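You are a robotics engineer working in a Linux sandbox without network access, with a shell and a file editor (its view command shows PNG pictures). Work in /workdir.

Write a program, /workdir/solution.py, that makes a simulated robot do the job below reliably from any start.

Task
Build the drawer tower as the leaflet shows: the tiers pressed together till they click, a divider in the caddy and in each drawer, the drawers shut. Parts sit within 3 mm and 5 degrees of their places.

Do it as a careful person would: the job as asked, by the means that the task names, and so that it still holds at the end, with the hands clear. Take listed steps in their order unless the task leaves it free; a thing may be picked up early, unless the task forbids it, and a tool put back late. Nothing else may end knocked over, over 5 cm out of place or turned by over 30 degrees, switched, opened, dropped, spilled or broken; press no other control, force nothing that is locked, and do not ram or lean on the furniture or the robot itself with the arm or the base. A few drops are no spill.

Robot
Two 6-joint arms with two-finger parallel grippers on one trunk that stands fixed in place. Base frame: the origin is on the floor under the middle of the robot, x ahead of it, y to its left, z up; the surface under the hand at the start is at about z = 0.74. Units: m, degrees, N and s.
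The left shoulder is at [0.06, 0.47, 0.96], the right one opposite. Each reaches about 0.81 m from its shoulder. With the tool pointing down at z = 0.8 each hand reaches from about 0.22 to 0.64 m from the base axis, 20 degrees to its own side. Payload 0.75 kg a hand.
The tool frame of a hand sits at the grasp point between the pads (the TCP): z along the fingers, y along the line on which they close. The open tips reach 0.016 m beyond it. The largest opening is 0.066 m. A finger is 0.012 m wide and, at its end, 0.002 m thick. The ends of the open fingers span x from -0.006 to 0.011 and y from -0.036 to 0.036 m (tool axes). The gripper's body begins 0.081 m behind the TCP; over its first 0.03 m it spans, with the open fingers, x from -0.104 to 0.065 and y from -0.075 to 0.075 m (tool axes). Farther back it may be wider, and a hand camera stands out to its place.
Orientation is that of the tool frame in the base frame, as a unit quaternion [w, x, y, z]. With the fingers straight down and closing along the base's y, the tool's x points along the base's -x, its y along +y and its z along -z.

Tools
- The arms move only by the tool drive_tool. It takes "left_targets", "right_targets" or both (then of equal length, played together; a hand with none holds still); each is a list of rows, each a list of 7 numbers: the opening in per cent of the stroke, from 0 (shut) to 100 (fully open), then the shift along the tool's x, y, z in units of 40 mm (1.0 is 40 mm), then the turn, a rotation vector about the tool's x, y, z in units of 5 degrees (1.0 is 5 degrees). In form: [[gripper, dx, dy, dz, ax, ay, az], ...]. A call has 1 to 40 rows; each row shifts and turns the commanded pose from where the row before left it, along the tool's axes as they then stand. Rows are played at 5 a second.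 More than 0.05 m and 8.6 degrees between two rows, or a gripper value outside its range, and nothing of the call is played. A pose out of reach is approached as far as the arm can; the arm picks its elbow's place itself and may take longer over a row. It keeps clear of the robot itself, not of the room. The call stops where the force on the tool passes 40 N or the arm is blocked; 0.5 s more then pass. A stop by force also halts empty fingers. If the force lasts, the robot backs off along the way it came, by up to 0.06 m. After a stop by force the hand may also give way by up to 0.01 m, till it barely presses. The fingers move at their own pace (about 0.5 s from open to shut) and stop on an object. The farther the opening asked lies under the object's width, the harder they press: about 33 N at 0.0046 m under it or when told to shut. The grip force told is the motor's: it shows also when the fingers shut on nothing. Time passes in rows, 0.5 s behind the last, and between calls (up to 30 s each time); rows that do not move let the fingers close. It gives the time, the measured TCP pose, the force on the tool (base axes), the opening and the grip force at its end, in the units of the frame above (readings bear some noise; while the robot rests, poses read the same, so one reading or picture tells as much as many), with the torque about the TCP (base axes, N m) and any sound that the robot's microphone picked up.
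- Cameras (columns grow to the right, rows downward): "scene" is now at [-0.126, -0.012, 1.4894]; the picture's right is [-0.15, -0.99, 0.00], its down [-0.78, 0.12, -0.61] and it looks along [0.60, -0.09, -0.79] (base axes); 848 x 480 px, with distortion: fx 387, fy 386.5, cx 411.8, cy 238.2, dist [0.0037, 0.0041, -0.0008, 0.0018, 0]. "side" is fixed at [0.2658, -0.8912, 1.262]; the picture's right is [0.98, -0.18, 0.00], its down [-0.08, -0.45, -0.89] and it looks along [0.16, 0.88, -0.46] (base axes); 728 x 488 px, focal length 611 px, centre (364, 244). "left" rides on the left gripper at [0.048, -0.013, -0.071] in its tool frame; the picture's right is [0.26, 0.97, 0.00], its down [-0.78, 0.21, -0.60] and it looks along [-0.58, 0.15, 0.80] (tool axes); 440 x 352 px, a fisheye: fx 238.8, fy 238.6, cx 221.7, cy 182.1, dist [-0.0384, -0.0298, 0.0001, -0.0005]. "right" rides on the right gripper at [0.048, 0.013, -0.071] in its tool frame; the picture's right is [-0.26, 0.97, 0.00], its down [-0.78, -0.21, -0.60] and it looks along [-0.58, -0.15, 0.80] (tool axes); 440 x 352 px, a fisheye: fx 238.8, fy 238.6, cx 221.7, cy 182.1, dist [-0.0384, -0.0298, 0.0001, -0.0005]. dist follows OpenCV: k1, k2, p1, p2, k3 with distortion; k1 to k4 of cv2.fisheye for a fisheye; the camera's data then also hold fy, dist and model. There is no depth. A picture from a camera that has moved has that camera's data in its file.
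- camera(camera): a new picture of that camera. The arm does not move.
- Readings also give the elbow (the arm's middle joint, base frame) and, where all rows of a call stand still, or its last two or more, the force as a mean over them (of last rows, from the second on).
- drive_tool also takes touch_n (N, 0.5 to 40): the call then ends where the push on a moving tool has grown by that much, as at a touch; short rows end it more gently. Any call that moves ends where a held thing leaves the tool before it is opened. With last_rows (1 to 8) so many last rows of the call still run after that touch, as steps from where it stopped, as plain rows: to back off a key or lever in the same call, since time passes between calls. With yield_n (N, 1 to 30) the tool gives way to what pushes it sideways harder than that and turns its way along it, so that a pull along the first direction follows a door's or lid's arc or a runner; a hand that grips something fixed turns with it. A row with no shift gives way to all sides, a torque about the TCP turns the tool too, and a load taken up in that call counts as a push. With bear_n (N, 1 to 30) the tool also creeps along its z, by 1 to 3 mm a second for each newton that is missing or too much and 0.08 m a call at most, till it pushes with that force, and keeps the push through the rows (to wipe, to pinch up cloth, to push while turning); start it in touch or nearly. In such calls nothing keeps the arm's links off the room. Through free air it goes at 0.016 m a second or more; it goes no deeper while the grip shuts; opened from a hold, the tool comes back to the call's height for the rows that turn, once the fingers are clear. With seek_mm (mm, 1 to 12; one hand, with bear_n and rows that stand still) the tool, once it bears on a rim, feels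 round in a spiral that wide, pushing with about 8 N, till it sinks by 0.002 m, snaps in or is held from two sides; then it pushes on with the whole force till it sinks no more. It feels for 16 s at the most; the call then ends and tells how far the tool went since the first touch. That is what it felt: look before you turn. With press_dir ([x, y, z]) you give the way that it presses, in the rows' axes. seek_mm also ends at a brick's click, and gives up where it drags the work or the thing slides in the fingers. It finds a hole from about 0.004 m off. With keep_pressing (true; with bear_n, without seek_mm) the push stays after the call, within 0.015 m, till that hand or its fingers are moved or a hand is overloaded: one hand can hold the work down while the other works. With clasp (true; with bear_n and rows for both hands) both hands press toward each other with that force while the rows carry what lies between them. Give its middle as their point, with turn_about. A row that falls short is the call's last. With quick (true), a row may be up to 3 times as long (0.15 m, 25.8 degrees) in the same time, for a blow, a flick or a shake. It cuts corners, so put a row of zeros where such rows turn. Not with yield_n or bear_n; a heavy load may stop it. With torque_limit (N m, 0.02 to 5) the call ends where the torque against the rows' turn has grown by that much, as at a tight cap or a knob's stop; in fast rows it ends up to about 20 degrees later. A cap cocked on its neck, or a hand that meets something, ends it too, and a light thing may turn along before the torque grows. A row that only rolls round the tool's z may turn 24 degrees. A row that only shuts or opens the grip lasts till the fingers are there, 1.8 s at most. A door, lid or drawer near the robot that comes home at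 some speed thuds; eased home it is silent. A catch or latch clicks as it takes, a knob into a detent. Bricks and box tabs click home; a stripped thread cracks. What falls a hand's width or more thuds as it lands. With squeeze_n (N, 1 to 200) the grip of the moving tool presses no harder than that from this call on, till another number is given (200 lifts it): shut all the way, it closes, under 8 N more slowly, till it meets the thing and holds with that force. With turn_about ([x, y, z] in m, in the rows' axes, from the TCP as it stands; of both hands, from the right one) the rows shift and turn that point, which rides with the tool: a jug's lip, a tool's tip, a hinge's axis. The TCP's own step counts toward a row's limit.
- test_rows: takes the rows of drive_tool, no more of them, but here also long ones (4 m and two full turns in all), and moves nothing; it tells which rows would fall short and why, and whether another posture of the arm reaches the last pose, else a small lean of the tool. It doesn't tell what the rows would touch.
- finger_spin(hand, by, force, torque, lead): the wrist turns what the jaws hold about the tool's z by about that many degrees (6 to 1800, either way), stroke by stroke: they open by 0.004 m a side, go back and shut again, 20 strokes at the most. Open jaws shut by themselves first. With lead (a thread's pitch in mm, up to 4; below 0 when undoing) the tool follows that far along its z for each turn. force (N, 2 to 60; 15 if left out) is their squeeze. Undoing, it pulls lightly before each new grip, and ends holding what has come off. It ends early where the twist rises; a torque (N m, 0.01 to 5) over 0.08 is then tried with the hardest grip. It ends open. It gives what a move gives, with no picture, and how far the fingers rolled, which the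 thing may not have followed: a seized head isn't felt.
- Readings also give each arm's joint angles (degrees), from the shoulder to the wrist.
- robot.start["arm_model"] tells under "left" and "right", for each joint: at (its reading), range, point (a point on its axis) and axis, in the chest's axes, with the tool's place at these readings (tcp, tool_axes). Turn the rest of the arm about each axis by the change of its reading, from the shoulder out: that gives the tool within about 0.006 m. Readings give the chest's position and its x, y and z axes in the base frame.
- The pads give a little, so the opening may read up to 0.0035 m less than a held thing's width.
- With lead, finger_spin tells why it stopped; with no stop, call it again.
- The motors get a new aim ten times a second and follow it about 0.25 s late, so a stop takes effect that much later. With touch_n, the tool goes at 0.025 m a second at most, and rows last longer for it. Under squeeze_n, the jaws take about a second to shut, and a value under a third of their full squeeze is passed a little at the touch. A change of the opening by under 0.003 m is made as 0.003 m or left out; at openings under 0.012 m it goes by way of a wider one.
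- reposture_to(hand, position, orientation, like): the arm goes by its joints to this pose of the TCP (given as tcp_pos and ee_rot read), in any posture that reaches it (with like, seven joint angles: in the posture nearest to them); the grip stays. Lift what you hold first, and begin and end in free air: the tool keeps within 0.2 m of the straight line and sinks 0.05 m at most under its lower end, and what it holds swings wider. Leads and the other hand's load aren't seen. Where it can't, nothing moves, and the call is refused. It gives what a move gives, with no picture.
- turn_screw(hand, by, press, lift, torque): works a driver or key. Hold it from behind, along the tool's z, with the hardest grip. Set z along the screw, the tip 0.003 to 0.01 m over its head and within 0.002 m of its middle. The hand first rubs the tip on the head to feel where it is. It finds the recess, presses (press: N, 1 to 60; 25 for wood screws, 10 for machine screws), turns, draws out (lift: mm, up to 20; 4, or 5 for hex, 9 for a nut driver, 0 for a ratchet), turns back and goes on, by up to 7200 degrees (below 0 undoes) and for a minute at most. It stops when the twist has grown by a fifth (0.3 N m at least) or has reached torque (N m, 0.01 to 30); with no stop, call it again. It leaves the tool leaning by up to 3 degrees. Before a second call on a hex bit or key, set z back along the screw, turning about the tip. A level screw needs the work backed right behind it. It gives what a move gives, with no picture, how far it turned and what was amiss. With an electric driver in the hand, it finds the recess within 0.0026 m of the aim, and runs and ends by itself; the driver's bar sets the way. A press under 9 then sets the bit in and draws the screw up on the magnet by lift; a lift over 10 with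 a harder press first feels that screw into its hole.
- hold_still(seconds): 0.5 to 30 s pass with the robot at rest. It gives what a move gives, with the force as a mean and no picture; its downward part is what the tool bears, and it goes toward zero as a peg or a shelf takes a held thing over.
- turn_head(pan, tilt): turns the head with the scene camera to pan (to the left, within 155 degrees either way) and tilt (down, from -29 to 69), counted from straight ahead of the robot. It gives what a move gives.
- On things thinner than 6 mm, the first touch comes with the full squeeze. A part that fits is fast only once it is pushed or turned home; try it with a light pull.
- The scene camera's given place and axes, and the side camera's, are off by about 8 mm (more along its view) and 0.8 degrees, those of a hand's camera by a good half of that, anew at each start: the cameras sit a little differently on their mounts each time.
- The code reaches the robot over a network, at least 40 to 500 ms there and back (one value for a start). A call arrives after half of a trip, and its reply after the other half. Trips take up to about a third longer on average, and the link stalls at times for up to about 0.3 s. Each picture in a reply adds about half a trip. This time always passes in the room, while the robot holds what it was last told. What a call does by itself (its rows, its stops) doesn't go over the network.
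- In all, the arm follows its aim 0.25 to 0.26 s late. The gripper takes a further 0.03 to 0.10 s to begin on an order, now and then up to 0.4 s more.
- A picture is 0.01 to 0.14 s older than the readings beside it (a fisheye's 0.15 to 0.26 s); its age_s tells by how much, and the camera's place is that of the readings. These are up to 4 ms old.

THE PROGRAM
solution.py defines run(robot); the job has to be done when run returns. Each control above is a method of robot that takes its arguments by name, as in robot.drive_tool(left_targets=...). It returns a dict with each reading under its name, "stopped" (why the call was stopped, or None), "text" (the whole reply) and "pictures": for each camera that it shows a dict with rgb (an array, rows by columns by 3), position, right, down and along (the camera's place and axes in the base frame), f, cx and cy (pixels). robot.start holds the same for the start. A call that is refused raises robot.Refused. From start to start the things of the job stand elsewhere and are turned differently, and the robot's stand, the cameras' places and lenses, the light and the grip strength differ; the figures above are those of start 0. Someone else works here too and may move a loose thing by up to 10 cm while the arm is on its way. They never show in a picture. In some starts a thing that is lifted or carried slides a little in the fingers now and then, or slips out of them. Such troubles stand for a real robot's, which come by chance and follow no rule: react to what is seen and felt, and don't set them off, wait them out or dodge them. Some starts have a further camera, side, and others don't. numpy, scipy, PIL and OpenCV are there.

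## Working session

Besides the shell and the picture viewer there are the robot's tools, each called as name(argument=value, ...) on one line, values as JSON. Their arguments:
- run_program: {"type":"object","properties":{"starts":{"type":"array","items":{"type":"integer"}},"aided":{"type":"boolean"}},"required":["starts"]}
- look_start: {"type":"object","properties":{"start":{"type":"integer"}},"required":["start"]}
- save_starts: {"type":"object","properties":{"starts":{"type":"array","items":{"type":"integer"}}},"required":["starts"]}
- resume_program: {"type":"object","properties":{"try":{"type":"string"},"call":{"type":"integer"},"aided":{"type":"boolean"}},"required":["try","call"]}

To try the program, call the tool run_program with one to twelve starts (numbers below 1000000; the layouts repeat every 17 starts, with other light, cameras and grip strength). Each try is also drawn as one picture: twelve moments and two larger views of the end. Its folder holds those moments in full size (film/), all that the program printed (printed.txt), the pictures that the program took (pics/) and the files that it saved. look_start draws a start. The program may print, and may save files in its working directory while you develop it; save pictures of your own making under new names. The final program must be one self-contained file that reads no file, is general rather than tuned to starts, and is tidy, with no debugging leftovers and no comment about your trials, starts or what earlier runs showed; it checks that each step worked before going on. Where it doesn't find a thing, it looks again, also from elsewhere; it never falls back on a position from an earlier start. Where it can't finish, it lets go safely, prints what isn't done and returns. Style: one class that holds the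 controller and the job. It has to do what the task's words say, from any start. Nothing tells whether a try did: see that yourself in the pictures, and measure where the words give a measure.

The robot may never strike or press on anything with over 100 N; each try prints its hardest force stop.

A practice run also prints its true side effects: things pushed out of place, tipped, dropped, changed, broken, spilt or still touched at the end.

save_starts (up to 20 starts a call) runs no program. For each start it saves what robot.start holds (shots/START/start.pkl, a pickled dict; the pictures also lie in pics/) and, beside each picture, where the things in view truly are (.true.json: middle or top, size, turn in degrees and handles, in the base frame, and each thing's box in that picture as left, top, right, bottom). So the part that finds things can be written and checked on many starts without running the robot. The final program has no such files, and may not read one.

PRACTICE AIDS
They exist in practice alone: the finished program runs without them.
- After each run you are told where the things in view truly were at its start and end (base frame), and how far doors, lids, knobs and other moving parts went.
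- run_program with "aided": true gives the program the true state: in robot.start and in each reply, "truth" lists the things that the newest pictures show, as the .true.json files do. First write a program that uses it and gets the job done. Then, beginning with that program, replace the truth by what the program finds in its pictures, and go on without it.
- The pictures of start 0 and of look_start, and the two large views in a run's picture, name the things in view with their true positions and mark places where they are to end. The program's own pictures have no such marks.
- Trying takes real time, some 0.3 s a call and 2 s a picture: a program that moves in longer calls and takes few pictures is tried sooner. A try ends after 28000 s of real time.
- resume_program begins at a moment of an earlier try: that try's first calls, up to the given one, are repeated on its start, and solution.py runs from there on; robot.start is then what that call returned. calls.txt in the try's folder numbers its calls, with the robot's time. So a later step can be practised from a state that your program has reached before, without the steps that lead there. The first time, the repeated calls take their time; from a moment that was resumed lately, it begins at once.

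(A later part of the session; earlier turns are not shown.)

```bash
cd /workdir; cat dev/src/3_belief.py
```

```text
# ---------------------------------------------------------------- the controller and the job

PARTS = {'white casing': 1, 'caddy': 1, 'pink casing': 1, 'teal casing': 1, 'drawer': 3,
         'purple divider': 3, 'yellow divider': 1}
TIERS = ('white casing', 'pink casing', 'teal casing', 'caddy')
BASE = TIERS[0]
TRIES = 5
FAIR_FIT, GOOD_FIT = 0.42, 0.5
CLEAR_LEAD = 0.12              # how much better a box has to fit one way round than the other
PINCH_OPEN, ASKEW_OPEN, RELEASE_OPEN = 28 * MM, 20 * MM, 16 * MM
OUT, AJAR = 128 * MM, 22 * MM  # how far a drawer stands out before it enters, and when it is let go
SITE, LANE = np.array([[[-64, -70], [64, 78]], [[-60, -214], [60, -58]]]) * MM  # kept free, in the tower's axes
WAY_OUT = np.array([[-50, -125], [160, 125]]) * MM  # kept free where a divider is drawn out of its holder lengthwise
SLOT = {'shut drawer': np.array([1, 30.5, 43.5]) * MM, 'caddy': np.array([8, 42.5, 51]) * MM}  # y, top of ribs, rim above


class TowerBuilder:
    """Keeps a belief about the arms, cameras and parts, moves the arms by it, and does the leaflet's steps."""

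    def __init__(self, robot):
        self.robot = robot
        self.covariance = np.zeros((0, 0))
        self.nodes = {}
        self.arms = {}
        self.head = pose()
        self.site = None
        self.done = self.troubles = self.clicks = 0
        for hand in HANDS:
            q = self.read_joints(robot.start, hand)
            self.arms[hand] = Record(q=q, aim=q, way=np.zeros(6), slack=SLACK, grip=STROKE,
                                     opening=robot.start[f'{hand}_opening'], bias=np.zeros(12), slots=self.extend(np.r_[OFFSET, WANDER]))
            mount = inv(chain(hand, q)[0]) @ prepare(robot.start['pictures'][hand]).read
            self.add(f'{hand} camera', hand, mount, spread(4, 0.5))
        self.add('scene camera', 'head', pose(), spread(9, 0.8))

    # ------------------------------------------------------------ belief: a tree of poses with one covariance

    def extend(self, deviations):
        n = len(self.covariance)
        self.covariance = np.pad(self.covariance, (0, len(deviations)))
        self.covariance[n:, n:] = np.diag(deviations**2)
        return slice(n, n + len(deviations))

    def add(self, name, parent, T, deviations, kind=None):
        """Enters a thing at the pose T in its parent's axes, forgetting all that was known of it."""
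        slots = self.nodes[name].slots if name in self.nodes else self.extend(deviations)
        self.covariance[slots] = self.covariance[:, slots] = 0
        self.covariance[slots, slots] = np.diag(deviations**2)
        self.nodes[name] = Record(parent=parent, T=T, slots=slots, kind=KINDS.get(kind), sort=kind, sure=True, lead=1)

    def linearised(self, name):
        """A thing's pose in the base frame, and how it moves with the errors of the belief."""
        if name in self.nodes:
            node = self.nodes[name]
            T, J = self.linearised(node.parent)
            T = T @ node.T
            J[:, node.slots] += adjoint(T)
            return T, J
        J = np.zeros((6, len(self.covariance)))
        if name not in HANDS:
            return (self.head if name == 'head' else pose()), J
        arm = self.arms[name]
        T, places, axes = chain(name, arm.q + self.offsets(name))
        J[:, arm.slots] = np.tile(np.c_[np.cross(places, axes), axes].T, 2)
        return T, J

    def offsets(self, hand):
        return self.arms[hand].bias.reshape(2, 6).sum(0)

    def place(self, name, frame=None):
        return inv(self.linearised(frame)[0]) @ self.linearised(name)[0]

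    def sensitivity(self, name, frame):
        T, J = self.linearised(name)
        return adjoint(inv(T)) @ (J - self.linearised(frame)[1])

    def doubt(self, name, frame):
        H = self.sensitivity(name, frame)
        return H @ self.covariance @ H.T

    def fuse(self, name, frame, T, information, evidence=0):
        """Takes in a measurement that a thing lies at T in the axes of another."""
        H = self.sensitivity(name, frame)
        gain = self.covariance @ H.T @ np.linalg.inv(information @ self.doubt(name, frame) + np.eye(6))
        change = gain @ (information @ gap(self.place(name, frame), T) + evidence)
        self.covariance -= gain @ information @ H @ self.covariance
        self.covariance = (self.covariance + self.covariance.T) / 2
        for node in self.nodes.values():
            node.T = nudge(node.T, change[node.slots])
        for arm in self.arms.values():
            arm.bias = arm.bias + change[arm.slots]

    def assume(self, name, frame, T, deviations):
        self.fuse(name, frame, T, np.diag(deviations**-2))

    def sliding(self, name, mm, degrees):
        """The covariance of a slide by about that much: between the pads if the thing is held, else on its seat."""
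        node = self.nodes[name]
        if node.parent not in HANDS:
            return np.diag(spread(mm * np.array([1, 1, 0.05]), degrees * np.array([0.05, 0.05, 1]))**2)
        carry = adjoint(inv(node.T)) * spread(mm * np.array([1, 0.08, 1]), degrees * np.array([0.15, 1, 0.15]))
        return carry @ carry.T

    def loosen(self, name, covariance):
        slots = self.nodes[name].slots
        self.covariance[slots, slots] += covariance

    def attach(self, name, parent):
        """From now on the thing moves with this parent."""
        node, change = self.nodes[name], np.eye(len(self.covariance))
        change[node.slots] = self.sensitivity(name, parent)
        self.covariance = change @ self.covariance @ change.T
        node.T, node.parent = self.place(name, parent), parent

    def lay_flat(self, name, parent, height):
        """The thing stands level in its parent's axes, with its origin at that height."""
        self.attach(name, parent)
        self.loosen(name, np.diag(spread([1.5, 1.5, 5], [5, 5, 1.5])**2))
        T = self.nodes[name].T
        self.assume(name, parent, shift(*T[:2, 3], height) @ turn('z', heading(T)),
                    spread([1e3, 1e3, 0.2], [0.15, 0.15, 1e3]))

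    def parts(self, sort=None):
        return [name for name, node in self.nodes.items() if node.kind and sort in (None, node.sort)]

    def family(self, name):
        """A thing and all that rides on it."""
        return [name] + [part for child in self.parts() if self.nodes[child].parent == name for part in self.family(child)]

    def root(self, name):
        parent = self.nodes[name].parent
        return self.root(parent) if parent in self.parts() else name

    def held(self, holder, sort=None):
        """What a hand or a part holds, if anything."""
        return next((name for name in self.parts(sort) if self.nodes[name].parent == holder), None)

    def loose(self, sort=None):
        """The parts that stand on the board or in their holders."""
        return [name for name in self.parts(sort) if self.nodes[name].sort != 'holder'
                and self.nodes[name].parent in ('board', *self.parts('holder'))]

    def centre(self, name):
        kind = self.nodes[name].kind
        return apply(self.place(name), (kind.low + kind.high) / 2)

    def lying(self, kind, xy):
        """The likely height of a loose part at that place, and how unsure its height and tilt are."""
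        inside = (BOARD - abs(apply(inv(self.place('board')), [*xy, BOARD_TOP])[:2])).min()
        if inside > 25 * MM:
            return -kind.low[2], 0.3, 0.2
        return -kind.low[2] - BOARD_THICKNESS * np.clip(0.3 - inside / 0.1, 0, 1), 5, 4

    def suppose(self, name, sort, T, mm, degrees):
        """Enters a loose part as standing at about the place and heading of T, yet to be seen from close by."""
        height, rise, tilt = self.lying(KINDS[sort], T[:2, 3])
        self.add(name, 'board', inv(self.place('board')) @ self.level(*T[:2, 3], heading(T), height),
                 spread([mm, mm, rise], [tilt, tilt, degrees]), sort)
        self.nodes[name].sure, self.nodes[name].lead = False, 0

    def level(self, x, y, angle, height):
        """A level pose on the board, given in the base frame."""
        board = self.place('board')
        local = inv(board) @ shift(x, y, BOARD_TOP) @ turn('z', angle)
        return board @ shift(*local[:2, 3], height) @ turn('z', heading(local))

    # ------------------------------------------------------------ looking

    def snap(self, camera):
        time.sleep(0.25)  # a picture is up to that much older than its readings
        pic = prepare(self.robot.camera(camera=camera)['pictures'][camera])
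        pic.camera = f'{camera} camera'
        if camera == 'scene':
            self.head = pic.read
        return pic

    def calibrate(self, hand, pic):
        """Learns where a hand's camera sits from the fingertips in its picture."""
        camera = f'{hand} camera'
        mount = self.place(camera, hand)
        error, contrast = locate_fingertips(pic, mount, self.arms[hand].opening)
        if contrast > 0.22:
            tip = pose(p=TIP)
            carry = adjoint(inv(tip))
            self.fuse(hand, camera, inv(mount) @ pose(p=error), carry.T @ np.diag(spread(0.8, 1e3)**-2) @ carry)
        return contrast > 0.22

    def neighbours(self, pic, T, group):
        """The things that may hide a group which lies at T in the camera's axes."""
        seen = [(self.nodes[name].kind, self.place(name, pic.camera)) for name in self.parts() if name not in group]
        return [(kind, place) for kind, place in seen if np.linalg.norm(place[:3, 3] - T[:3, 3]) < 0.2]

    def fit(self, pic, group, stray=0, step=pose()):
        """Fits a rigid group of things to a picture, about a step from where the first is believed to be."""
        T = self.place(group[0], pic.camera)
        covariance = self.doubt(group[0], pic.camera) + np.diag(spread(1.2, 0.8)**2) + stray
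        return locate(pic, [(self.nodes[name].kind, self.place(name, group[0])) for name in group],
                      self.neighbours(pic, T, group), [T @ step], covariance)

    def orient(self, pic, name):
        """Weighs whether a box stands as believed or turned half round, and turns the belief if so."""
        node = self.nodes[name]
        if node.lead > CLEAR_LEAD or 'divider' in name:
            return
        middle = (node.kind.low + node.kind.high) / 2
        half = shift(0, middle[1]) @ turn('z', np.pi) @ shift(0, -middle[1])
        fits = [self.fit(pic, [name], step=step) for step in (pose(), half)]
        if all(fits) and max(fit.score for fit in fits) > GOOD_FIT:
            node.lead += fits[0].score - fits[1].score
        if node.lead < 0:
            node.T, node.lead = node.T @ half, -node.lead
            carry = np.eye(len(self.covariance))
            carry[node.slots, node.slots] = adjoint(half)
            self.covariance = carry @ self.covariance @ carry.T

    def measure(self, pic, name, group=None, stray=None):
        """Fits a thing to a picture and takes the result in. Gives the fit's score, or 0 if it was not seen.

        With stray, a covariance, it is also sought that much farther from where it is believed to be.
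        """
        group = group or self.family(name)
        fit, strayed = self.fit(pic, group), False
        score = fit.score if fit else 0
        good, better = (0.55, 0.12) if 'divider' in name else (0.72, 0.06)
        if stray is not None and score < good:
            wider = self.fit(pic, group, stray)
            if wider and wider.score > max(GOOD_FIT, score + better):
                fit, strayed = wider, True
        if fit is None or fit.score < FAIR_FIT:
            return 0

        def surprise():
            step = gap(self.place(name, pic.camera), fit.T)
            return step @ np.linalg.solve(fit.information @ self.doubt(name, pic.camera) + np.eye(6), fit.information @ step)

        self.surprise = surprise()
        if strayed or (stray is not None and self.nodes[name].parent in HANDS and surprise() > 25):
            self.loosen(name, stray)
        trust = min(1, 20 / (surprise() + 1e-9))**2
        self.fuse(name, pic.camera, fit.T, trust * fit.information, trust * fit.evidence)
        return fit.score

    def see(self, pic, name):
        """Measures a part with the boxes that it belongs to, allowing for slides. Gives the score, as measure does."""
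        root = self.root(name)
        if self.nodes[root].sort == 'holder':
            return self.measure(pic, name)
        group = [part for part in self.family(root) if part == root or 'divider' not in part]
        return self.measure(pic, root, group, self.sliding(root, 6, 5))

    def expect(self, camera, name):
        """Measures a part in a new picture; if it is not there, it has to be found anew."""
        pic = self.snap(camera)
        self.orient(pic, name)
        if not self.see(pic, name):
            self.nodes[self.root(name)].sure = False
            raise RuntimeError(f'the {name} is not where it should be')

    def in_view(self, pic, name):
        """The share of a thing that is neither outside the picture nor behind the robot's fingers."""
        points = apply(self.place(name, pic.camera), self.nodes[name].kind.coarse.points)
        return (in_sight(pic, project(pic, points)) & (points[:, 2] > 0.01)).mean()

    def inspect(self, name):
        """Looks closely at a loose thing with a hand's camera, and at its neighbours in the same picture."""
        node = self.nodes[name]
        hand = min(HANDS, key=lambda hand: np.linalg.norm(self.centre(name) - SHOULDER[hand]) + 0.25 * bool(self.held(hand)))
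        for swing, elevation in ((0, 50), (35, 60), (-35, 45)):
            T, target = self.place(name), self.centre(name)
            x, y, _ = T[:3, 1] * np.sign(T[:3, 1] @ (target - SHOULDER[hand]))
            self.watch(hand, target, np.arctan2(y, x) + swing * DEG, elevation * DEG, 0.22)
            pic = self.snap(hand)
            seen = {part: apply(inv(self.place(pic.camera)), self.centre(part)) for part in self.loose()}
            for part in sorted(seen, key=lambda part: np.linalg.norm(seen[part]) + ('divider' in part)):
                distance = np.linalg.norm(seen[part])
                if part == name or (distance < 0.29 and seen[part][2] > 0.7 * distance and self.in_view(pic, part) > 0.6):
                    self.orient(pic, part)
                    if self.see(pic, part) > (FAIR_FIT if 'divider' in part else GOOD_FIT + 0.05):
                        self.nodes[part].sure = True
            if node.sure and (node.lead > CLEAR_LEAD or 'divider' in name):
                break
        return node.sure

    def detect(self, pic, sort, count):
        """The likeliest places of boxes of one sort that no known thing accounts for, as fits to a picture."""
        kind, camera = KINDS[sort], self.place(pic.camera)
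        unsure = [name for name in self.loose() if not self.nodes[name].sure]
        known = [self.centre(name)[:2] for name in self.loose() if name not in unsure and 'divider' not in name]
        mask = coloured(colour_map(pic, camera, BOARD_TOP + 0.02, self.place('board')), kind.colour)
        fits = []
        for xy in blobs(mask, 0.05, count + 4):
            height, _, tilt = self.lying(kind, xy)
            guesses = [inv(camera) @ shift(*xy, BOARD_TOP + height) @ turn('z', a) for a in np.arange(0, 360, 20) * DEG]
            if all(np.linalg.norm(xy - place) > 0.06 for place in known):
                fits.append(locate(pic, [(kind, pose())], self.neighbours(pic, guesses[0], unsure), guesses,
                                   np.diag(spread([12, 12, 3], [2 + tilt / 2] * 2 + [8])**2)))
        return sorted((fit for fit in fits if fit and fit.size > 20 and fit.score > 0.45), key=lambda fit: -fit.score)

    def enter(self, name, sort, pic, fit):
        """Enters a loose part where a fit shows it."""
        self.suppose(name, sort, self.place(pic.camera) @ fit.T, 30, 10)
        self.fuse(name, pic.camera, fit.T, fit.information / 4)

    def new_name(self, sort):
        return sort if PARTS[sort] == 1 else f'{sort} {len(self.parts(sort)) + 1}'

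    def survey(self, pic):
        """Enters the boxes, and the dividers in their holders, that a picture shows and that are still wanted."""
        missing = {sort: count - len(self.parts(sort)) for sort, count in PARTS.items() if len(self.parts(sort)) < count}
        boxes = [(fit, sort) for sort, count in missing.items() if 'divider' not in sort
                 for fit in self.detect(pic, sort, count)]
        for fit, sort in sorted(boxes, key=lambda box: -box[0].score):
            xy = (self.place(pic.camera) @ fit.T)[:2, 3]
            taken = any(np.linalg.norm(self.centre(name)[:2] - xy) < 0.075 for name in self.loose() if 'divider' not in name)
            if not taken and len(self.parts(sort)) < PARTS[sort]:
                self.enter(self.new_name(sort), sort, pic, fit)
        board = self.place('board')
        for sort in filter(lambda sort: 'divider' in sort, missing):
            colours = colour_map(pic, self.place(pic.camera), BOARD_TOP + 0.6 * KINDS[sort].high[2], board)
            for xy, angle in strips(coloured(colours, KINDS[sort].colour) * over(board, 0)):
                taken = any(np.linalg.norm(self.centre(name)[:2] - xy) < 0.025 for name in self.parts(sort))
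                if not taken and len(self.parts(sort)) < PARTS[sort]:
                    name = self.new_name(sort)
                    holder = f'holder of {name}'
                    self.add(holder, 'board', inv(board) @ self.level(*xy, angle, 0), spread([30, 30, 0.2], [0.2, 0.2, 5]), 'holder')
                    self.assume(holder, pic.camera, self.place(holder, pic.camera), spread([4, 4, 1e3], 1e3))
                    self.add(name, holder, pose(), spread([0.5, 0.3, 0.2], [1, 0.2, 0.3]), sort)
                    self.nodes[name].sure = False

    def overviews(self):
        """Pictures of the work: from the head, and then from each hand over its half of the board."""
        self.park()
        yield self.snap('scene')
        for hand, side in zip(HANDS, (-1, 1)):
            self.watch(hand, apply(self.place('board'), [side * 0.17, 0, 0]), side * 40 * DEG, 65 * DEG, 0.36)
            yield self.snap(hand)
            self.park()

    def find(self, name):
        """Seeks a box that has been moved or has fallen, first in overviews and then where it was last."""
        node, last = self.nodes[name], self.place(name)
        if len(self.family(name)) > 1:
            if not self.inspect(name):
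                self.park()
                self.measure(self.snap('scene'), name, stray=self.sliding(name, 50, 10))
            return node.sure or self.inspect(name)
        for pic in self.overviews():
            camera = self.place(pic.camera)
            fits = self.detect(pic, node.sort, PARTS[node.sort])
            for fit in sorted(fits, key=lambda fit: np.linalg.norm(gap(camera @ fit.T, last)[:2]) - fit.score)[:2]:
                self.suppose(name, node.sort, camera @ fit.T, 8, 5)
                if self.inspect(name):
                    return True
            self.suppose(name, node.sort, last, 15, 12)
            if self.inspect(name):
                return True
        return False

    def review(self):
        """Looks over the board, and finds anew whatever is no longer where it was."""
        self.park()
        pic = self.snap('scene')
        for name in self.loose():
            if 'divider' not in name and self.nodes[name].sure:
                self.nodes[name].sure = self.measure(pic, name) > GOOD_FIT
        for name in self.loose():
            if not self.nodes[name].sure and not (self.inspect(name) if 'divider' in name else self.find(name)):
                raise RuntimeError(f'the {name} is nowhere to be found')
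```

```bash
cd /workdir; cat dev/src/4_motion.py
```

```text
    # ------------------------------------------------------------ moving

    @staticmethod
    def read_joints(reply, hand):
        w, x, y, z = reply[f'{hand}_ee_rot']
        return joints(hand, pose(Rotation.from_quat([x, y, z, w]).as_matrix(), reply[f'{hand}_tcp_pos']))

    def take(self, reply):
        """Takes in a reply's readings. The farther an arm has moved, the less is known of its wandering errors."""
        for hand, arm in self.arms.items():
            q = self.read_joints(reply, hand)
            arm.opening = reply[f'{hand}_opening']
            if np.linalg.norm(gap(chain(hand, q)[0], chain(hand, arm.q)[0]) / spread(0.3, 0.1)) > 1:
                kept = np.exp(-np.linalg.norm(q - arm.q) / 0.7 - 0.015)
                slots = slice(arm.slots.start + 6, arm.slots.stop)
                self.covariance[slots] *= kept
                self.covariance[:, slots] *= kept
                self.covariance[slots, slots] += np.diag((1 - kept**2) * WANDER**2)
                arm.bias[6:] *= kept
                arm.q = q
        heard = reply.get('heard') or ''
        self.clicks += heard.count('snap') - heard.count('pop')
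        return reply

    def drive(self, hand, path, grip=None, **options):
        """Leads a hand through joint readings, aiming ahead of each joint by its friction. Gives the last reply.

        With grip, the jaws go evenly to that opening on the way.
        """
        arm = self.arms[hand]
        aims, last = [arm.aim], arm.q
        for q in path:
            step = np.where(((q - last) * arm.way > 0) | (abs(q - last) > 0.06 * DEG), q - last, 0)
            way = np.where(step != 0, np.sign(step), arm.way)
            aim = aims[-1] + step + (way - arm.way) * arm.slack
            size = gap(chain(hand, aims[-1])[0], chain(hand, aim)[0]).reshape(2, 3)
            rows = int((np.linalg.norm(size, axis=1) / [0.04, 7 * DEG]).max()) + 1
            aims += list(np.linspace(aims[-1], aim, rows + 1)[1:])
            last, arm.way = last + step, way
        poses = [chain(hand, aim)[0] for aim in aims]
        grips = np.linspace(arm.grip, arm.grip if grip is None else grip, len(poses))
        rows = [np.r_[np.clip(100 * g / STROKE, 0, 100), gap(A, B) / spread(40, 5)].tolist()
                for g, A, B in zip(grips[1:], poses, poses[1:])]
        arm.aim, arm.grip = aims[-1], grips[-1]
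        for i in range(0, len(rows), 40):
            reply = self.take(self.robot.drive_tool(**{f'{hand}_targets': rows[i:i + 40]}, **options))
            if reply['stopped'] or 'out of reach' in reply['text']:
                self.resync(hand)
                break
        self.check_grips(hand, reply['stopped'] or '')
        if reply['stopped']:
            raise RuntimeError(f'the {hand} arm stopped: {reply["stopped"]}')
        return reply

    def check_grips(self, moved, stop):
        """A part that has left the fingers is taken to lie below them till it is found."""
        for hand, arm in self.arms.items():
            name = self.held(hand)
            if name and (arm.opening < 0.8 * MM or (hand == moved and 'left the tool' in stop)):
                self.suppose(name, self.nodes[name].sort, self.place(name), 15, 12)
                raise RuntimeError(f'the {name} has slipped out of the fingers')

    def resync(self, hand):
        """In free air the aim lies within friction of the readings."""
        arm = self.arms[hand]
        arm.aim = arm.q + SAG + arm.way * arm.slack

    def set_grip(self, hand, opening, rows=1, squeeze=200):
        """Moves the jaws alone. Gives the opening that they reach."""
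        self.drive(hand, [self.arms[hand].q] * rows, opening, squeeze_n=squeeze)
        return self.arms[hand].opening

    def posture(self, hand, T):
        """The joint readings at which the tool truly stands at T."""
        return joints(hand, T) - self.offsets(hand)

    def nearest_posture(self, hand, T):
        """As posture, but where a joint is at its limit the tool keeps its place and leans."""
        q, limits = self.posture(hand, T), (LOWEST - 2 * DEG, HIGHEST + 2 * DEG)
        if leeway(q) > -2 * DEG:
            return q
        return least_squares(lambda q: gap(T, chain(hand, q + self.offsets(hand))[0]) / spread(1, 10),
                             np.clip(q, LOWEST, HIGHEST), bounds=limits).x

    def glide(self, name, goal, stride=8 * MM, **options):
        """Moves a hand, or what it holds, straight to a pose."""
        hand = name if name in HANDS else self.nodes[name].parent
        start, grip = self.place(name), self.place(hand, name)
        step = gap(start, goal)
        count = int(max(np.linalg.norm(step[:3]) / stride, np.linalg.norm(step[3:]) / (3 * DEG))) + 1
        path = [self.nearest_posture(hand, nudge(start, step * k / count) @ grip) for k in range(1, count + 1)]
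        return self.drive(hand, path, **options)

    def trim(self, name, goal, tolerance):
        """One move of a hand, or what it holds, to a pose close by, unless that promises nothing. Tells if it moved.

        A small one uses only the joints that are worth it, since a joint that has to turn back does so unevenly.
        How far it then overshoots teaches its friction.
        """
        hand = name if name in HANDS else self.nodes[name].parent
        arm, error = self.arms[hand], gap(self.place(name), goal) / tolerance
        effect, tries = self.sensitivity(name, None)[:, arm.slots][:, :6] / tolerance[:, None], []
        for used in list(itertools.product((1, 0), repeat=6))[:-1]:
            A = effect * used
            step = np.linalg.solve(A.T @ A + np.eye(6) / (10 * DEG)**2, A.T @ error)
            scatter = np.where(step * arm.way < 0, 0.08 * DEG + 0.25 * arm.slack, 0.07 * DEG)
            tries.append((((error - A @ step)**2).sum() + ((A * scatter)**2).sum(), step))
        left, step = min(tries, key=lambda tried: tried[0])
        if left > 0.75 * (error**2).sum():
            return False
        q, way = np.clip(arm.q + step, LOWEST - 2 * DEG, HIGHEST + 2 * DEG), arm.way
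        self.drive(hand, [q])
        overshoot = np.clip((arm.q - q) * arm.way + 0.05 * DEG, -0.4 * DEG, 0.4 * DEG) * (arm.way != way)
        arm.slack = np.clip(arm.slack - [0.1, 0.25, 0.15, 0.08, 0.08, 0.08] * overshoot, 0.2 * SLACK, 2 * SLACK)
        return True

    def settle(self, name, goal, tolerance):
        """Brings a hand, or what it holds, within a tolerance of a pose by the readings."""
        for _ in range(4):
            if (abs(gap(self.place(name), goal)) < tolerance).all() or not self.trim(name, goal, tolerance):
                break

    def creep(self, name, goal, tolerance, stride=4 * MM):
        """Goes to a pose in short moves, each of which also takes out what the last one erred."""
        start = self.place(name)
        way = apply(inv(goal), start[:3, 3]) * (tolerance[:3] == tolerance[:3].max())
        count = int(np.linalg.norm(way) / stride + 0.5)
        for k in range(count - 1, -1, -1):
            self.trim(name, goal @ pose(p=way * k / count), tolerance)
        self.settle(name, goal, tolerance)

    def obstacles(self, arm=None, moved=None):
        """What a hand has to keep clear of: the parts that lie about, some maybe moved, and the given arm."""
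        places = {name: self.place(name) for name in self.parts() if self.nodes[self.root(name)].parent not in HANDS}
        places.update(moved or {})
        blocks = [(inv(T), low, high) for name, T in places.items()
                  for low, high in zip(self.nodes[name].kind.fine.low, self.nodes[name].kind.fine.high)]
        board = inv(self.place('board')) if 'board' in self.nodes else None
        blocks.append((pose(), [-1, -1, 0], [0.18, 1, 0.84]))
        if board is not None:
            blocks.append((board, [-0.4, BOARD[1] + 0.08, 0], [0.4, 1, 0.27]))
        frames, low, high = map(np.array, zip(*blocks))
        return Record(frames=frames, middle=(low + high) / 2, half=(high - low) / 2, board=board,
                      spheres=self.spheres(arm, self.arms[arm].q, self.arms[arm].grip) if arm else np.zeros((0, 4)))

    def spheres(self, hand, q, opening, loaded=True):
        """Spheres in the base frame that stand for an arm and what it holds."""
        T, places, _ = chain(hand, q + self.offsets(hand))
        spheres, name = hand_spheres(opening), self.held(hand)
        if name and loaded:
            points = apply(self.nodes[name].T, self.nodes[name].kind.coarse.points[::3])
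            spheres = np.vstack([spheres, np.c_[points, np.zeros(len(points))]])
        return np.vstack([np.c_[apply(T, spheres[:, :3]), spheres[:, 3]], arm_spheres(places)])

    @staticmethod
    def clearance(spheres, world):
        """The least distance from the spheres to the obstacles."""
        points, radii = spheres[:, :3], spheres[:, 3]
        local = points @ world.frames[:, :3, :3].transpose(0, 2, 1) + (world.frames[:, :3, 3] - world.middle)[:, None]
        room = np.linalg.norm(np.maximum(abs(local) - world.half[:, None], 0), axis=2).min(0)
        floor = np.full(len(points), BOARD_TOP - BOARD_THICKNESS)
        if world.board is not None:
            u, v, _ = apply(world.board, points).T
            floor[(abs(u) < BOARD[0]) & (abs(v) < BOARD[1])] = BOARD_TOP
            floor[(radii > 0) & (v > 0) & ((abs(u) > BOARD[0]) | (v > BOARD[1]))] = BOARD_TOP + 0.06
        room = np.minimum(np.minimum(room, points[:, 2] - floor), 0.66 - abs(points[:, 1]))
        if len(world.spheres):
            room = np.minimum(room, (cdist(points, world.spheres[:, :3]) - world.spheres[:, 3]).min(1) - 10 * MM)
        return (room - radii).min()

    def route(self, hand, goal, grip=None):
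        """A path to a posture that keeps clear of everything, as little lifted as will do; None if there is none."""
        arm, world = self.arms[hand], self.obstacles(OTHER[hand])

        def room(q):
            return self.clearance(self.spheres(hand, q, max(arm.grip, arm.opening, grip or 0)), world)

        def lifted(q, degrees):
            return np.clip(q + np.array([0, -1, 0, 0, 1, 0]) * degrees * DEG, LOWEST - 2 * DEG, HIGHEST + 2 * DEG)

        ends, best = [(q, room(q) - 3 * MM) for q in (arm.q, goal)], (-20 * MM, None)
        lifts = sorted(itertools.product((0, 5, 10, 18, 28), repeat=2), key=sum)
        for detour, (a, b) in itertools.product(([], [self.parking(hand)]), lifts):
            corners = [arm.q, lifted(arm.q, a), *detour, lifted(goal, b), goal]
            path = [q for p, r in zip(corners, corners[1:]) if abs(r - p).max() > 0
                    for q in np.linspace(p, r, int(np.linalg.norm((r - p) / [3, 3, 4, 7, 6, 7]) / DEG) + 2)[1:]]
            spare = np.inf
            for q in path:
                wanted = min(0.03, *(least + 0.06 * np.linalg.norm(q - end) for end, least in ends))
                spare = min(spare, (room(q) - wanted) * (1 if wanted > 25 * MM else 3))
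                if spare < best[0]:
                    break
            if spare > 0:
                return path or [goal]
            if spare > best[0] + 2 * MM:
                best = spare, path
        return best[1]

    def travel(self, hand, goal, grip=None):
        """Takes a hand through free air to a posture; the other arm makes way if it must."""
        for _ in range(3):
            path = self.route(hand, goal, grip)
            if path is None and abs(self.arms[OTHER[hand]].q - self.parking(OTHER[hand])).max() > 5 * DEG:
                aside = self.route(OTHER[hand], self.parking(OTHER[hand]))
                if aside:
                    self.drive(OTHER[hand], aside)
                    path = self.route(hand, goal, grip)
            if path is None:
                raise RuntimeError(f'the {hand} arm finds no free way')
            self.drive(hand, path, grip)
            if len(path) > 3:
                self.resync(hand)
            if (abs(gap(chain(hand, self.arms[hand].q)[0], chain(hand, goal)[0])) < spread(10, 4)).all():
                return
        raise RuntimeError(f'the {hand} arm does not arrive')

    @staticmethod
    def parking(hand):
        return joints(hand, shift(0.33, 0.44 * np.sign(SHOULDER[hand][1]), 1.08) @ turn('y', -15 * DEG) @ DOWN)

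    def park(self, *hands):
        for hand in hands or HANDS:
            if abs(self.arms[hand].q - self.parking(hand)).max() > 5 * DEG:
                self.travel(hand, self.parking(hand))

    def watch(self, hand, target, azimuth, elevation, distance, coming=()):
        """Puts a hand's camera where it sees a point from about that direction, clear of the spheres to come."""
        world = self.obstacles(OTHER[hand])
        if len(coming):
            world.spheres = coming
        mount = self.place(f'{hand} camera', hand)
        thick = world.spheres[world.spheres[:, 3] > 0]
        choices = itertools.product(range(-90, 91, 15), (0, -10, 10, 20, 30), (0, 0.025, 0.05, 0.09), range(-90, 91, 18))
        for swing, tilt, back, roll in sorted(choices, key=lambda c: np.linalg.norm(np.divide(c, (25, 12, 0.03, 90)))):
            sight = pose(p=target) @ turn('z', azimuth + swing * DEG) @ turn('y', np.pi / 2 + elevation + tilt * DEG)
            camera = sight @ shift(z=-distance - back) @ turn('z', roll * DEG + np.pi / 2) @ turn('x', -20 * DEG)
            q = self.posture(hand, camera @ inv(mount))
            if leeway(q) < 3 * DEG or any(self.clearance(self.spheres(hand, q, opening), world) < room
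                                          for opening, room in ((STROKE, 0.02), (STROKE / 3, 0.01))):
                continue
            ray = np.linspace(camera[:3, 3], target, 12)
            if (cdist(ray, thick[:, :3]) > thick[:, 3] + 0.015).all():
                return self.travel(hand, q, 0 if self.held(hand) else STROKE)
        raise RuntimeError(f'the {hand} camera finds no place to look from')
```

```bash
cd /workdir; cat dev/src/5_handling.py
```

```text
    # ------------------------------------------------------------ taking and putting

    def all_grips(self, name, hands=HANDS):
        """The pinches of a part's walls: the tool's pose in the part's axes as it takes it, and as it then holds it.

        A divider too far off for a square pinch is taken askew by its very top, and comes square as it leaves its slot.
        """
        node, choices = self.nodes[name], []
        for rank, (x, y, rim, along) in enumerate(node.kind.walls):
            cants = range(-35, 36, 7) if 'divider' in name and rank == 0 else (0,)
            for hand, flip, lean, cant in itertools.product(hands, (0, 180), (0, -10, 10, -20, 20, -30, 30, -40, 40), cants):
                askew = abs(cant) > 7
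                depth = 7 if askew else 12 if node.sort == 'purple divider' else 21
                pinch = shift(x * MM, y * MM, (rim - depth / 2) * MM) @ turn('z', (along + flip) * DEG)
                tool = shift(z=-depth / 2 * MM) @ turn('y', lean * DEG) @ DOWN @ pose(p=-TIP)
                choices.append(Record(hand=hand, hold=pinch @ tool, take=pinch @ turn('x', cant * DEG) @ tool,
                                      askew=askew, opening=ASKEW_OPEN if cant else PINCH_OPEN,
                                      cost=0.15 * min(rank, 3) + (lean / 30)**2 + 0.4 * (cant != 0) + 2 * askew + (cant / 25)**2))
        return choices

    def usable(self, name, T, choices, taking=False, limit=None):
        """Those grips that an arm reaches, clear of all else, when the part is at T; the best first."""
        world, fit = self.obstacles(None, moved={name: T}), []
        for choice in sorted(choices, key=lambda choice: choice.cost):
            q = self.posture(choice.hand, T @ (choice.take if taking else choice.hold))
            if leeway(q) < (0 if taking else 4 * DEG):
                continue
            openings = (choice.opening if taking else RELEASE_OPEN,) + (() if 'divider' in name else (10 * MM,))
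            room = [self.clearance(self.spheres(choice.hand, q, opening, False), world) for opening in openings]
            if min(room) > 2 * MM:
                cost = choice.cost + (max(0, 55 * DEG - q[2]) / (25 * DEG))**2 + max(0, 1 - room[0] / (6 * MM))
                fit.append(Record(**{**vars(choice), 'cost': cost + 0.3 * (q[5] / np.pi)**2}))
                if len(fit) == limit:
                    break
        return sorted(fit, key=lambda choice: choice.cost)

    def approach(self, name, wanted):
        """Brings open fingers over the best of the wanted grips, looking at the part on the way. Gives that grip."""
        choice = None
        for back in (70 * MM, 32 * MM, 32 * MM, 32 * MM):
            options = self.usable(name, self.place(name), wanted, True, 40)
            if not options:
                raise RuntimeError(f'there is no way to take the {name}')
            choice = next((c for c in options if choice and c.hand == choice.hand and c.take is choice.take), options[0])
            goal = self.place(name) @ choice.take
            self.travel(choice.hand, self.posture(choice.hand, goal @ shift(z=-back)), STROKE)
            self.expect(choice.hand, name)
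            if back < 50 * MM and (abs(gap(goal, self.place(name) @ choice.take)) < spread(8, 6)).all():
                return choice
        raise RuntimeError(f'the {name} does not stay in place')

    def pinch(self, name, wanted):
        """Shuts the fingers on a part in the best of the wanted grips. Gives that grip as it has turned out."""
        choice = self.approach(name, wanted)
        hand, goal = choice.hand, self.place(name) @ choice.take
        self.glide(hand, goal @ shift(z=-26 * MM), grip=choice.opening)
        self.glide(hand, goal @ shift(z=-7 * MM))
        self.creep(hand, goal, spread([2, 1.5, 2.01], 2))
        choice.hold = nudge(choice.hold, gap(goal, self.place(hand)) * [1, 0, 1, 0, 1, 0])
        if not 0.8 * MM < self.set_grip(hand, 0, squeeze=5 if choice.askew else 200) < (14 if choice.askew else 9) * MM:
            self.nodes[name].sure = False
            self.set_grip(hand, choice.opening)
            raise RuntimeError(f'the fingers have missed the {name}')
        return choice

    def pick(self, name, wanted):
        """Takes a part by the best of the wanted grips and lifts it."""
        for _ in range(TRIES):
            choice = self.pinch(name, wanted)
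            if not choice.askew or self.draw_out(name, choice):
                break
        else:
            raise RuntimeError(f'the {name} does not come out of its holder')
        hand, up = choice.hand, self.place(name)[:3, 2]
        self.add(name, hand, inv(choice.hold), spread(0.2, 0.2), self.nodes[name].sort)
        self.loosen(name, self.sliding(name, *((7, 7) if choice.askew else (2, 2.5))))
        self.glide(hand, pose(p=up * 20 * MM) @ self.place(hand), 3 * MM)
        self.glide(hand, shift(z=25 * MM) @ self.place(hand) @ shift(z=-10 * MM))
        if choice.askew:
            self.measure(self.snap(hand), name)

    def way_out(self, name):
        """The pose of a divider's holder, turned so that x points away from the board's middle."""
        holder = self.nodes[self.nodes[name].parent].T
        return self.place('board') @ holder @ turn('z', np.pi * (holder[0, 0] * holder[0, 3] < 0))

    def draw_out(self, name, choice):
        """Draws a divider that is pinched askew along its slot, in which it would jam if lifted. Tells if it is free.

        The fingers slide on it as long as much of it is in the slot, so they let go and take it anew for the last bit.
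        """
        hand, holder = choice.hand, self.way_out(name)
        way, sign = holder[:3, 0], np.sign(holder[:3, 0] @ self.place(name)[:3, 0])
        inside = self.nodes[name].kind.high[0] + HALF_HOLDER - (inv(holder) @ self.place(name))[0, 3]
        last = inside < 36 * MM
        stroke = inside + 14 * MM if last else inside - 20 * MM
        self.loosen(name, np.diag(spread([12, 2, 0.2], [3, 0.5, 3])**2))
        self.nodes[name].sure = False
        self.glide(hand, pose(p=way * stroke) @ self.place(hand), 3 * MM)
        self.nodes[name].T = self.nodes[name].T @ shift(sign * (stroke - 6 * MM))
        choice.hold = shift(sign * 6 * MM) @ choice.hold
        self.set_grip(hand, 0 if last else choice.opening)
        if not last:
            self.withdraw(hand, 40 * MM)
        return last

    def release(self, name, parent, height):
        """Lets go of a part that stands at that height in its new parent's axes, and draws the hand away."""
        hand = self.nodes[name].parent
        self.lay_flat(name, parent, height)
        self.set_grip(hand, RELEASE_OPEN)
        self.withdraw(hand)

    def withdraw(self, hand, distance=50 * MM):
        self.glide(hand, self.place(hand) @ shift(z=-distance), 10 * MM)
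        self.resync(hand)

    def put(self, name, T):
        """Sets a held box down on the board."""
        hand = self.nodes[name].parent
        self.travel(hand, self.posture(hand, T @ shift(z=30 * MM) @ self.place(hand, name)))
        self.settle(name, T @ shift(z=14 * MM), spread([3, 3, 4], 1.5))
        self.glide(name, T @ shift(z=-4 * MM), 4 * MM)
        self.release(name, 'board', -self.nodes[name].kind.low[2])
        self.set_grip(hand, STROKE)
        self.expect(hand, name)

    def footprints(self, names):
        return {name: apply(self.place(name), self.nodes[name].kind.coarse.points) for name in names}

    @staticmethod
    def within(points, T, low, high):
        local = apply(inv(T), points)[:, :2]
        return ((local > low) & (local < high)).all(1).any()

    def on_board(self, T, margin):
        return (abs(apply(inv(self.place('board')), T[:3, 3])[:2]) < BOARD - margin).all()

    def free_places(self, name, zones=()):
        """Level poses for a box on free places of the board, off the tower's site and these zones; the handiest first."""
        kind, here, board = self.nodes[name].kind, self.place(name), self.place('board')
        taken = [points[::4] for points in self.footprints(set(self.parts()) - set(self.family(name))).values()]
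        taken += [apply(T, lattice(low + 5 * MM, high - 5 * MM, 0.02)) for T, (low, high) in [(self.site, SITE), *zones]]
        spots = apply(board, lattice(0.03 - BOARD, BOARD - 0.03, 0.012))
        reach = cdist(spots[:, :2], [SHOULDER[hand][:2] for hand in HANDS]).min(1)
        inside = (BOARD - abs(apply(inv(board), spots)[:, :2])).min(1)
        cost = np.linalg.norm(spots - here[:3, 3], axis=1) + 3 * np.maximum(0, reach - 0.48) + 3 * np.maximum(0, 0.06 - inside)
        places = []
        for angle in np.arange(0, 360, 15) * DEG:
            axes = turn('z', angle)[:3, :2]
            low, high = (spots @ axes + end[:2] for end in (kind.low, kind.high))
            room = np.maximum(low[:, None] - np.vstack(taken) @ axes, np.vstack(taken) @ axes - high[:, None]).max(2).min(1)
            swing = abs((angle - heading(here) + np.pi) % (2 * np.pi) - np.pi)
            total = cost + 0.03 * swing + 15 * np.maximum(0, 18 * MM - room)
            places += [(total[k], *spots[k, :2], angle) for k in np.flatnonzero(room > 6 * MM)]
        return (self.level(*place[1:], -kind.low[2]) for place in sorted(places))

    def relocate(self, name, wanted, zones=()):
        """Puts a box on a free place, if it can be on one where one of the wanted grips takes it."""
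        now = self.usable(name, self.place(name), self.all_grips(name), True)
        places = list(self.free_places(name, zones)) if now else []
        for T in itertools.chain((T for T in places if self.usable(name, T, wanted, True, 1)), places):
            both = self.usable(name, T, now, limit=12)
            if both:
                self.pick(name, both)
                return self.put(name, T)
        raise RuntimeError(f'there is no way to bring the {name} to a free place')

    def present_grip(self, name):
        hand = self.nodes[name].parent
        return [Record(hand=hand, hold=self.place(hand, name), cost=0)]

    def set_down(self, name):
        for T in self.free_places(name):
            if self.usable(name, T, self.present_grip(name)):
                return self.put(name, T)
        raise RuntimeError(f'there is no free place for the {name}')

    def grips_for(self, name, uses, hands=HANDS):
        choices = self.all_grips(name, hands)
        for T in uses:
            choices = self.usable(name, T, choices)
        return choices

    def fetch(self, name, uses, hands=HANDS):
        """Gets a box into a grip that will do at all the poses where it is to be used."""
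        if self.nodes[name].parent in HANDS:
            if self.nodes[name].parent in hands and all(self.usable(name, T, self.present_grip(name)) for T in uses):
                return
            self.set_down(name)
        wanted = self.grips_for(name, uses, hands)
        if not self.usable(name, self.place(name), wanted, True, 1):
            self.relocate(name, wanted)
        self.pick(name, wanted)

    # ------------------------------------------------------------ fitting one part to another

    def spectate(self, name, target, poses, view):
        """Sets the other hand's camera to watch a held part, out of its way to these poses on the target.

        The view is (focus, azimuth, elevation, distance) in the target's axes.
        """
        hand, T = self.nodes[name].parent, self.place(target)
        postures = [self.posture(hand, T @ local @ self.place(hand, name)) for local in poses]
        coming = np.vstack([self.spheres(hand, q, RELEASE_OPEN) for q in postures])
        focus, azimuth, elevation, distance = view
        azimuth += (0, 20, -20)[self.troubles % 3]
        self.watch(OTHER[hand], apply(T, focus), heading(T) + azimuth * DEG, elevation * DEG, distance, coming)

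    def bring(self, name, target, poses, view, own=False):
        """Brings a held part to the first of its poses on the target, with the other hand's camera watching."""
        hand = self.nodes[name].parent
        self.spectate(name, target, poses, view)
        self.expect(OTHER[hand], target)
        self.travel(hand, self.posture(hand, self.place(target) @ poses[0] @ self.place(hand, name)))
        self.loosen(name, self.sliding(name, 1, 1))
        self.observe(name, target, own)

    def observe(self, name, target, own=False):
        """Measures a held part and its target together. Gives the part's pose in the target's axes."""
        hand, seen = self.nodes[name].parent, set()
        parts = (name,) if self.covers(name, target) else (target, name)
        for camera in (OTHER[hand], hand)[:1 + own]:
            pic = self.snap(camera)
            self.loosen(name, self.sliding(name, 0.15, 0.15))
            seen |= {part for part in parts if self.see(pic, part)}
        for part in set(parts) - seen:
            raise RuntimeError(f'the {part} is not where it should be')
        return self.place(name, target)

    def covers(self, name, target):
        """Tells whether a tier hangs so close over another that it hides the rim."""
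        return name in TIERS and self.place(name, target)[2, 3] < TIER + 60 * MM

    def align(self, name, target, local, tolerance, own=False):
        """Moves a held part till the cameras show it at a pose on its target."""
        for _ in range(3):
            self.creep(name, self.place(target) @ local, tolerance)
            self.observe(name, target, own)
            if (abs(gap(self.place(name, target), local)) < 2.5 * tolerance).all():
                break

    def touched(self, name, target):
        """After a contact both the held part and the tower may have given way."""
        root = self.root(target)
        self.loosen(name, self.sliding(name, 0.7, 1))
        self.loosen(root, self.sliding(root, 1.5, 1))
```

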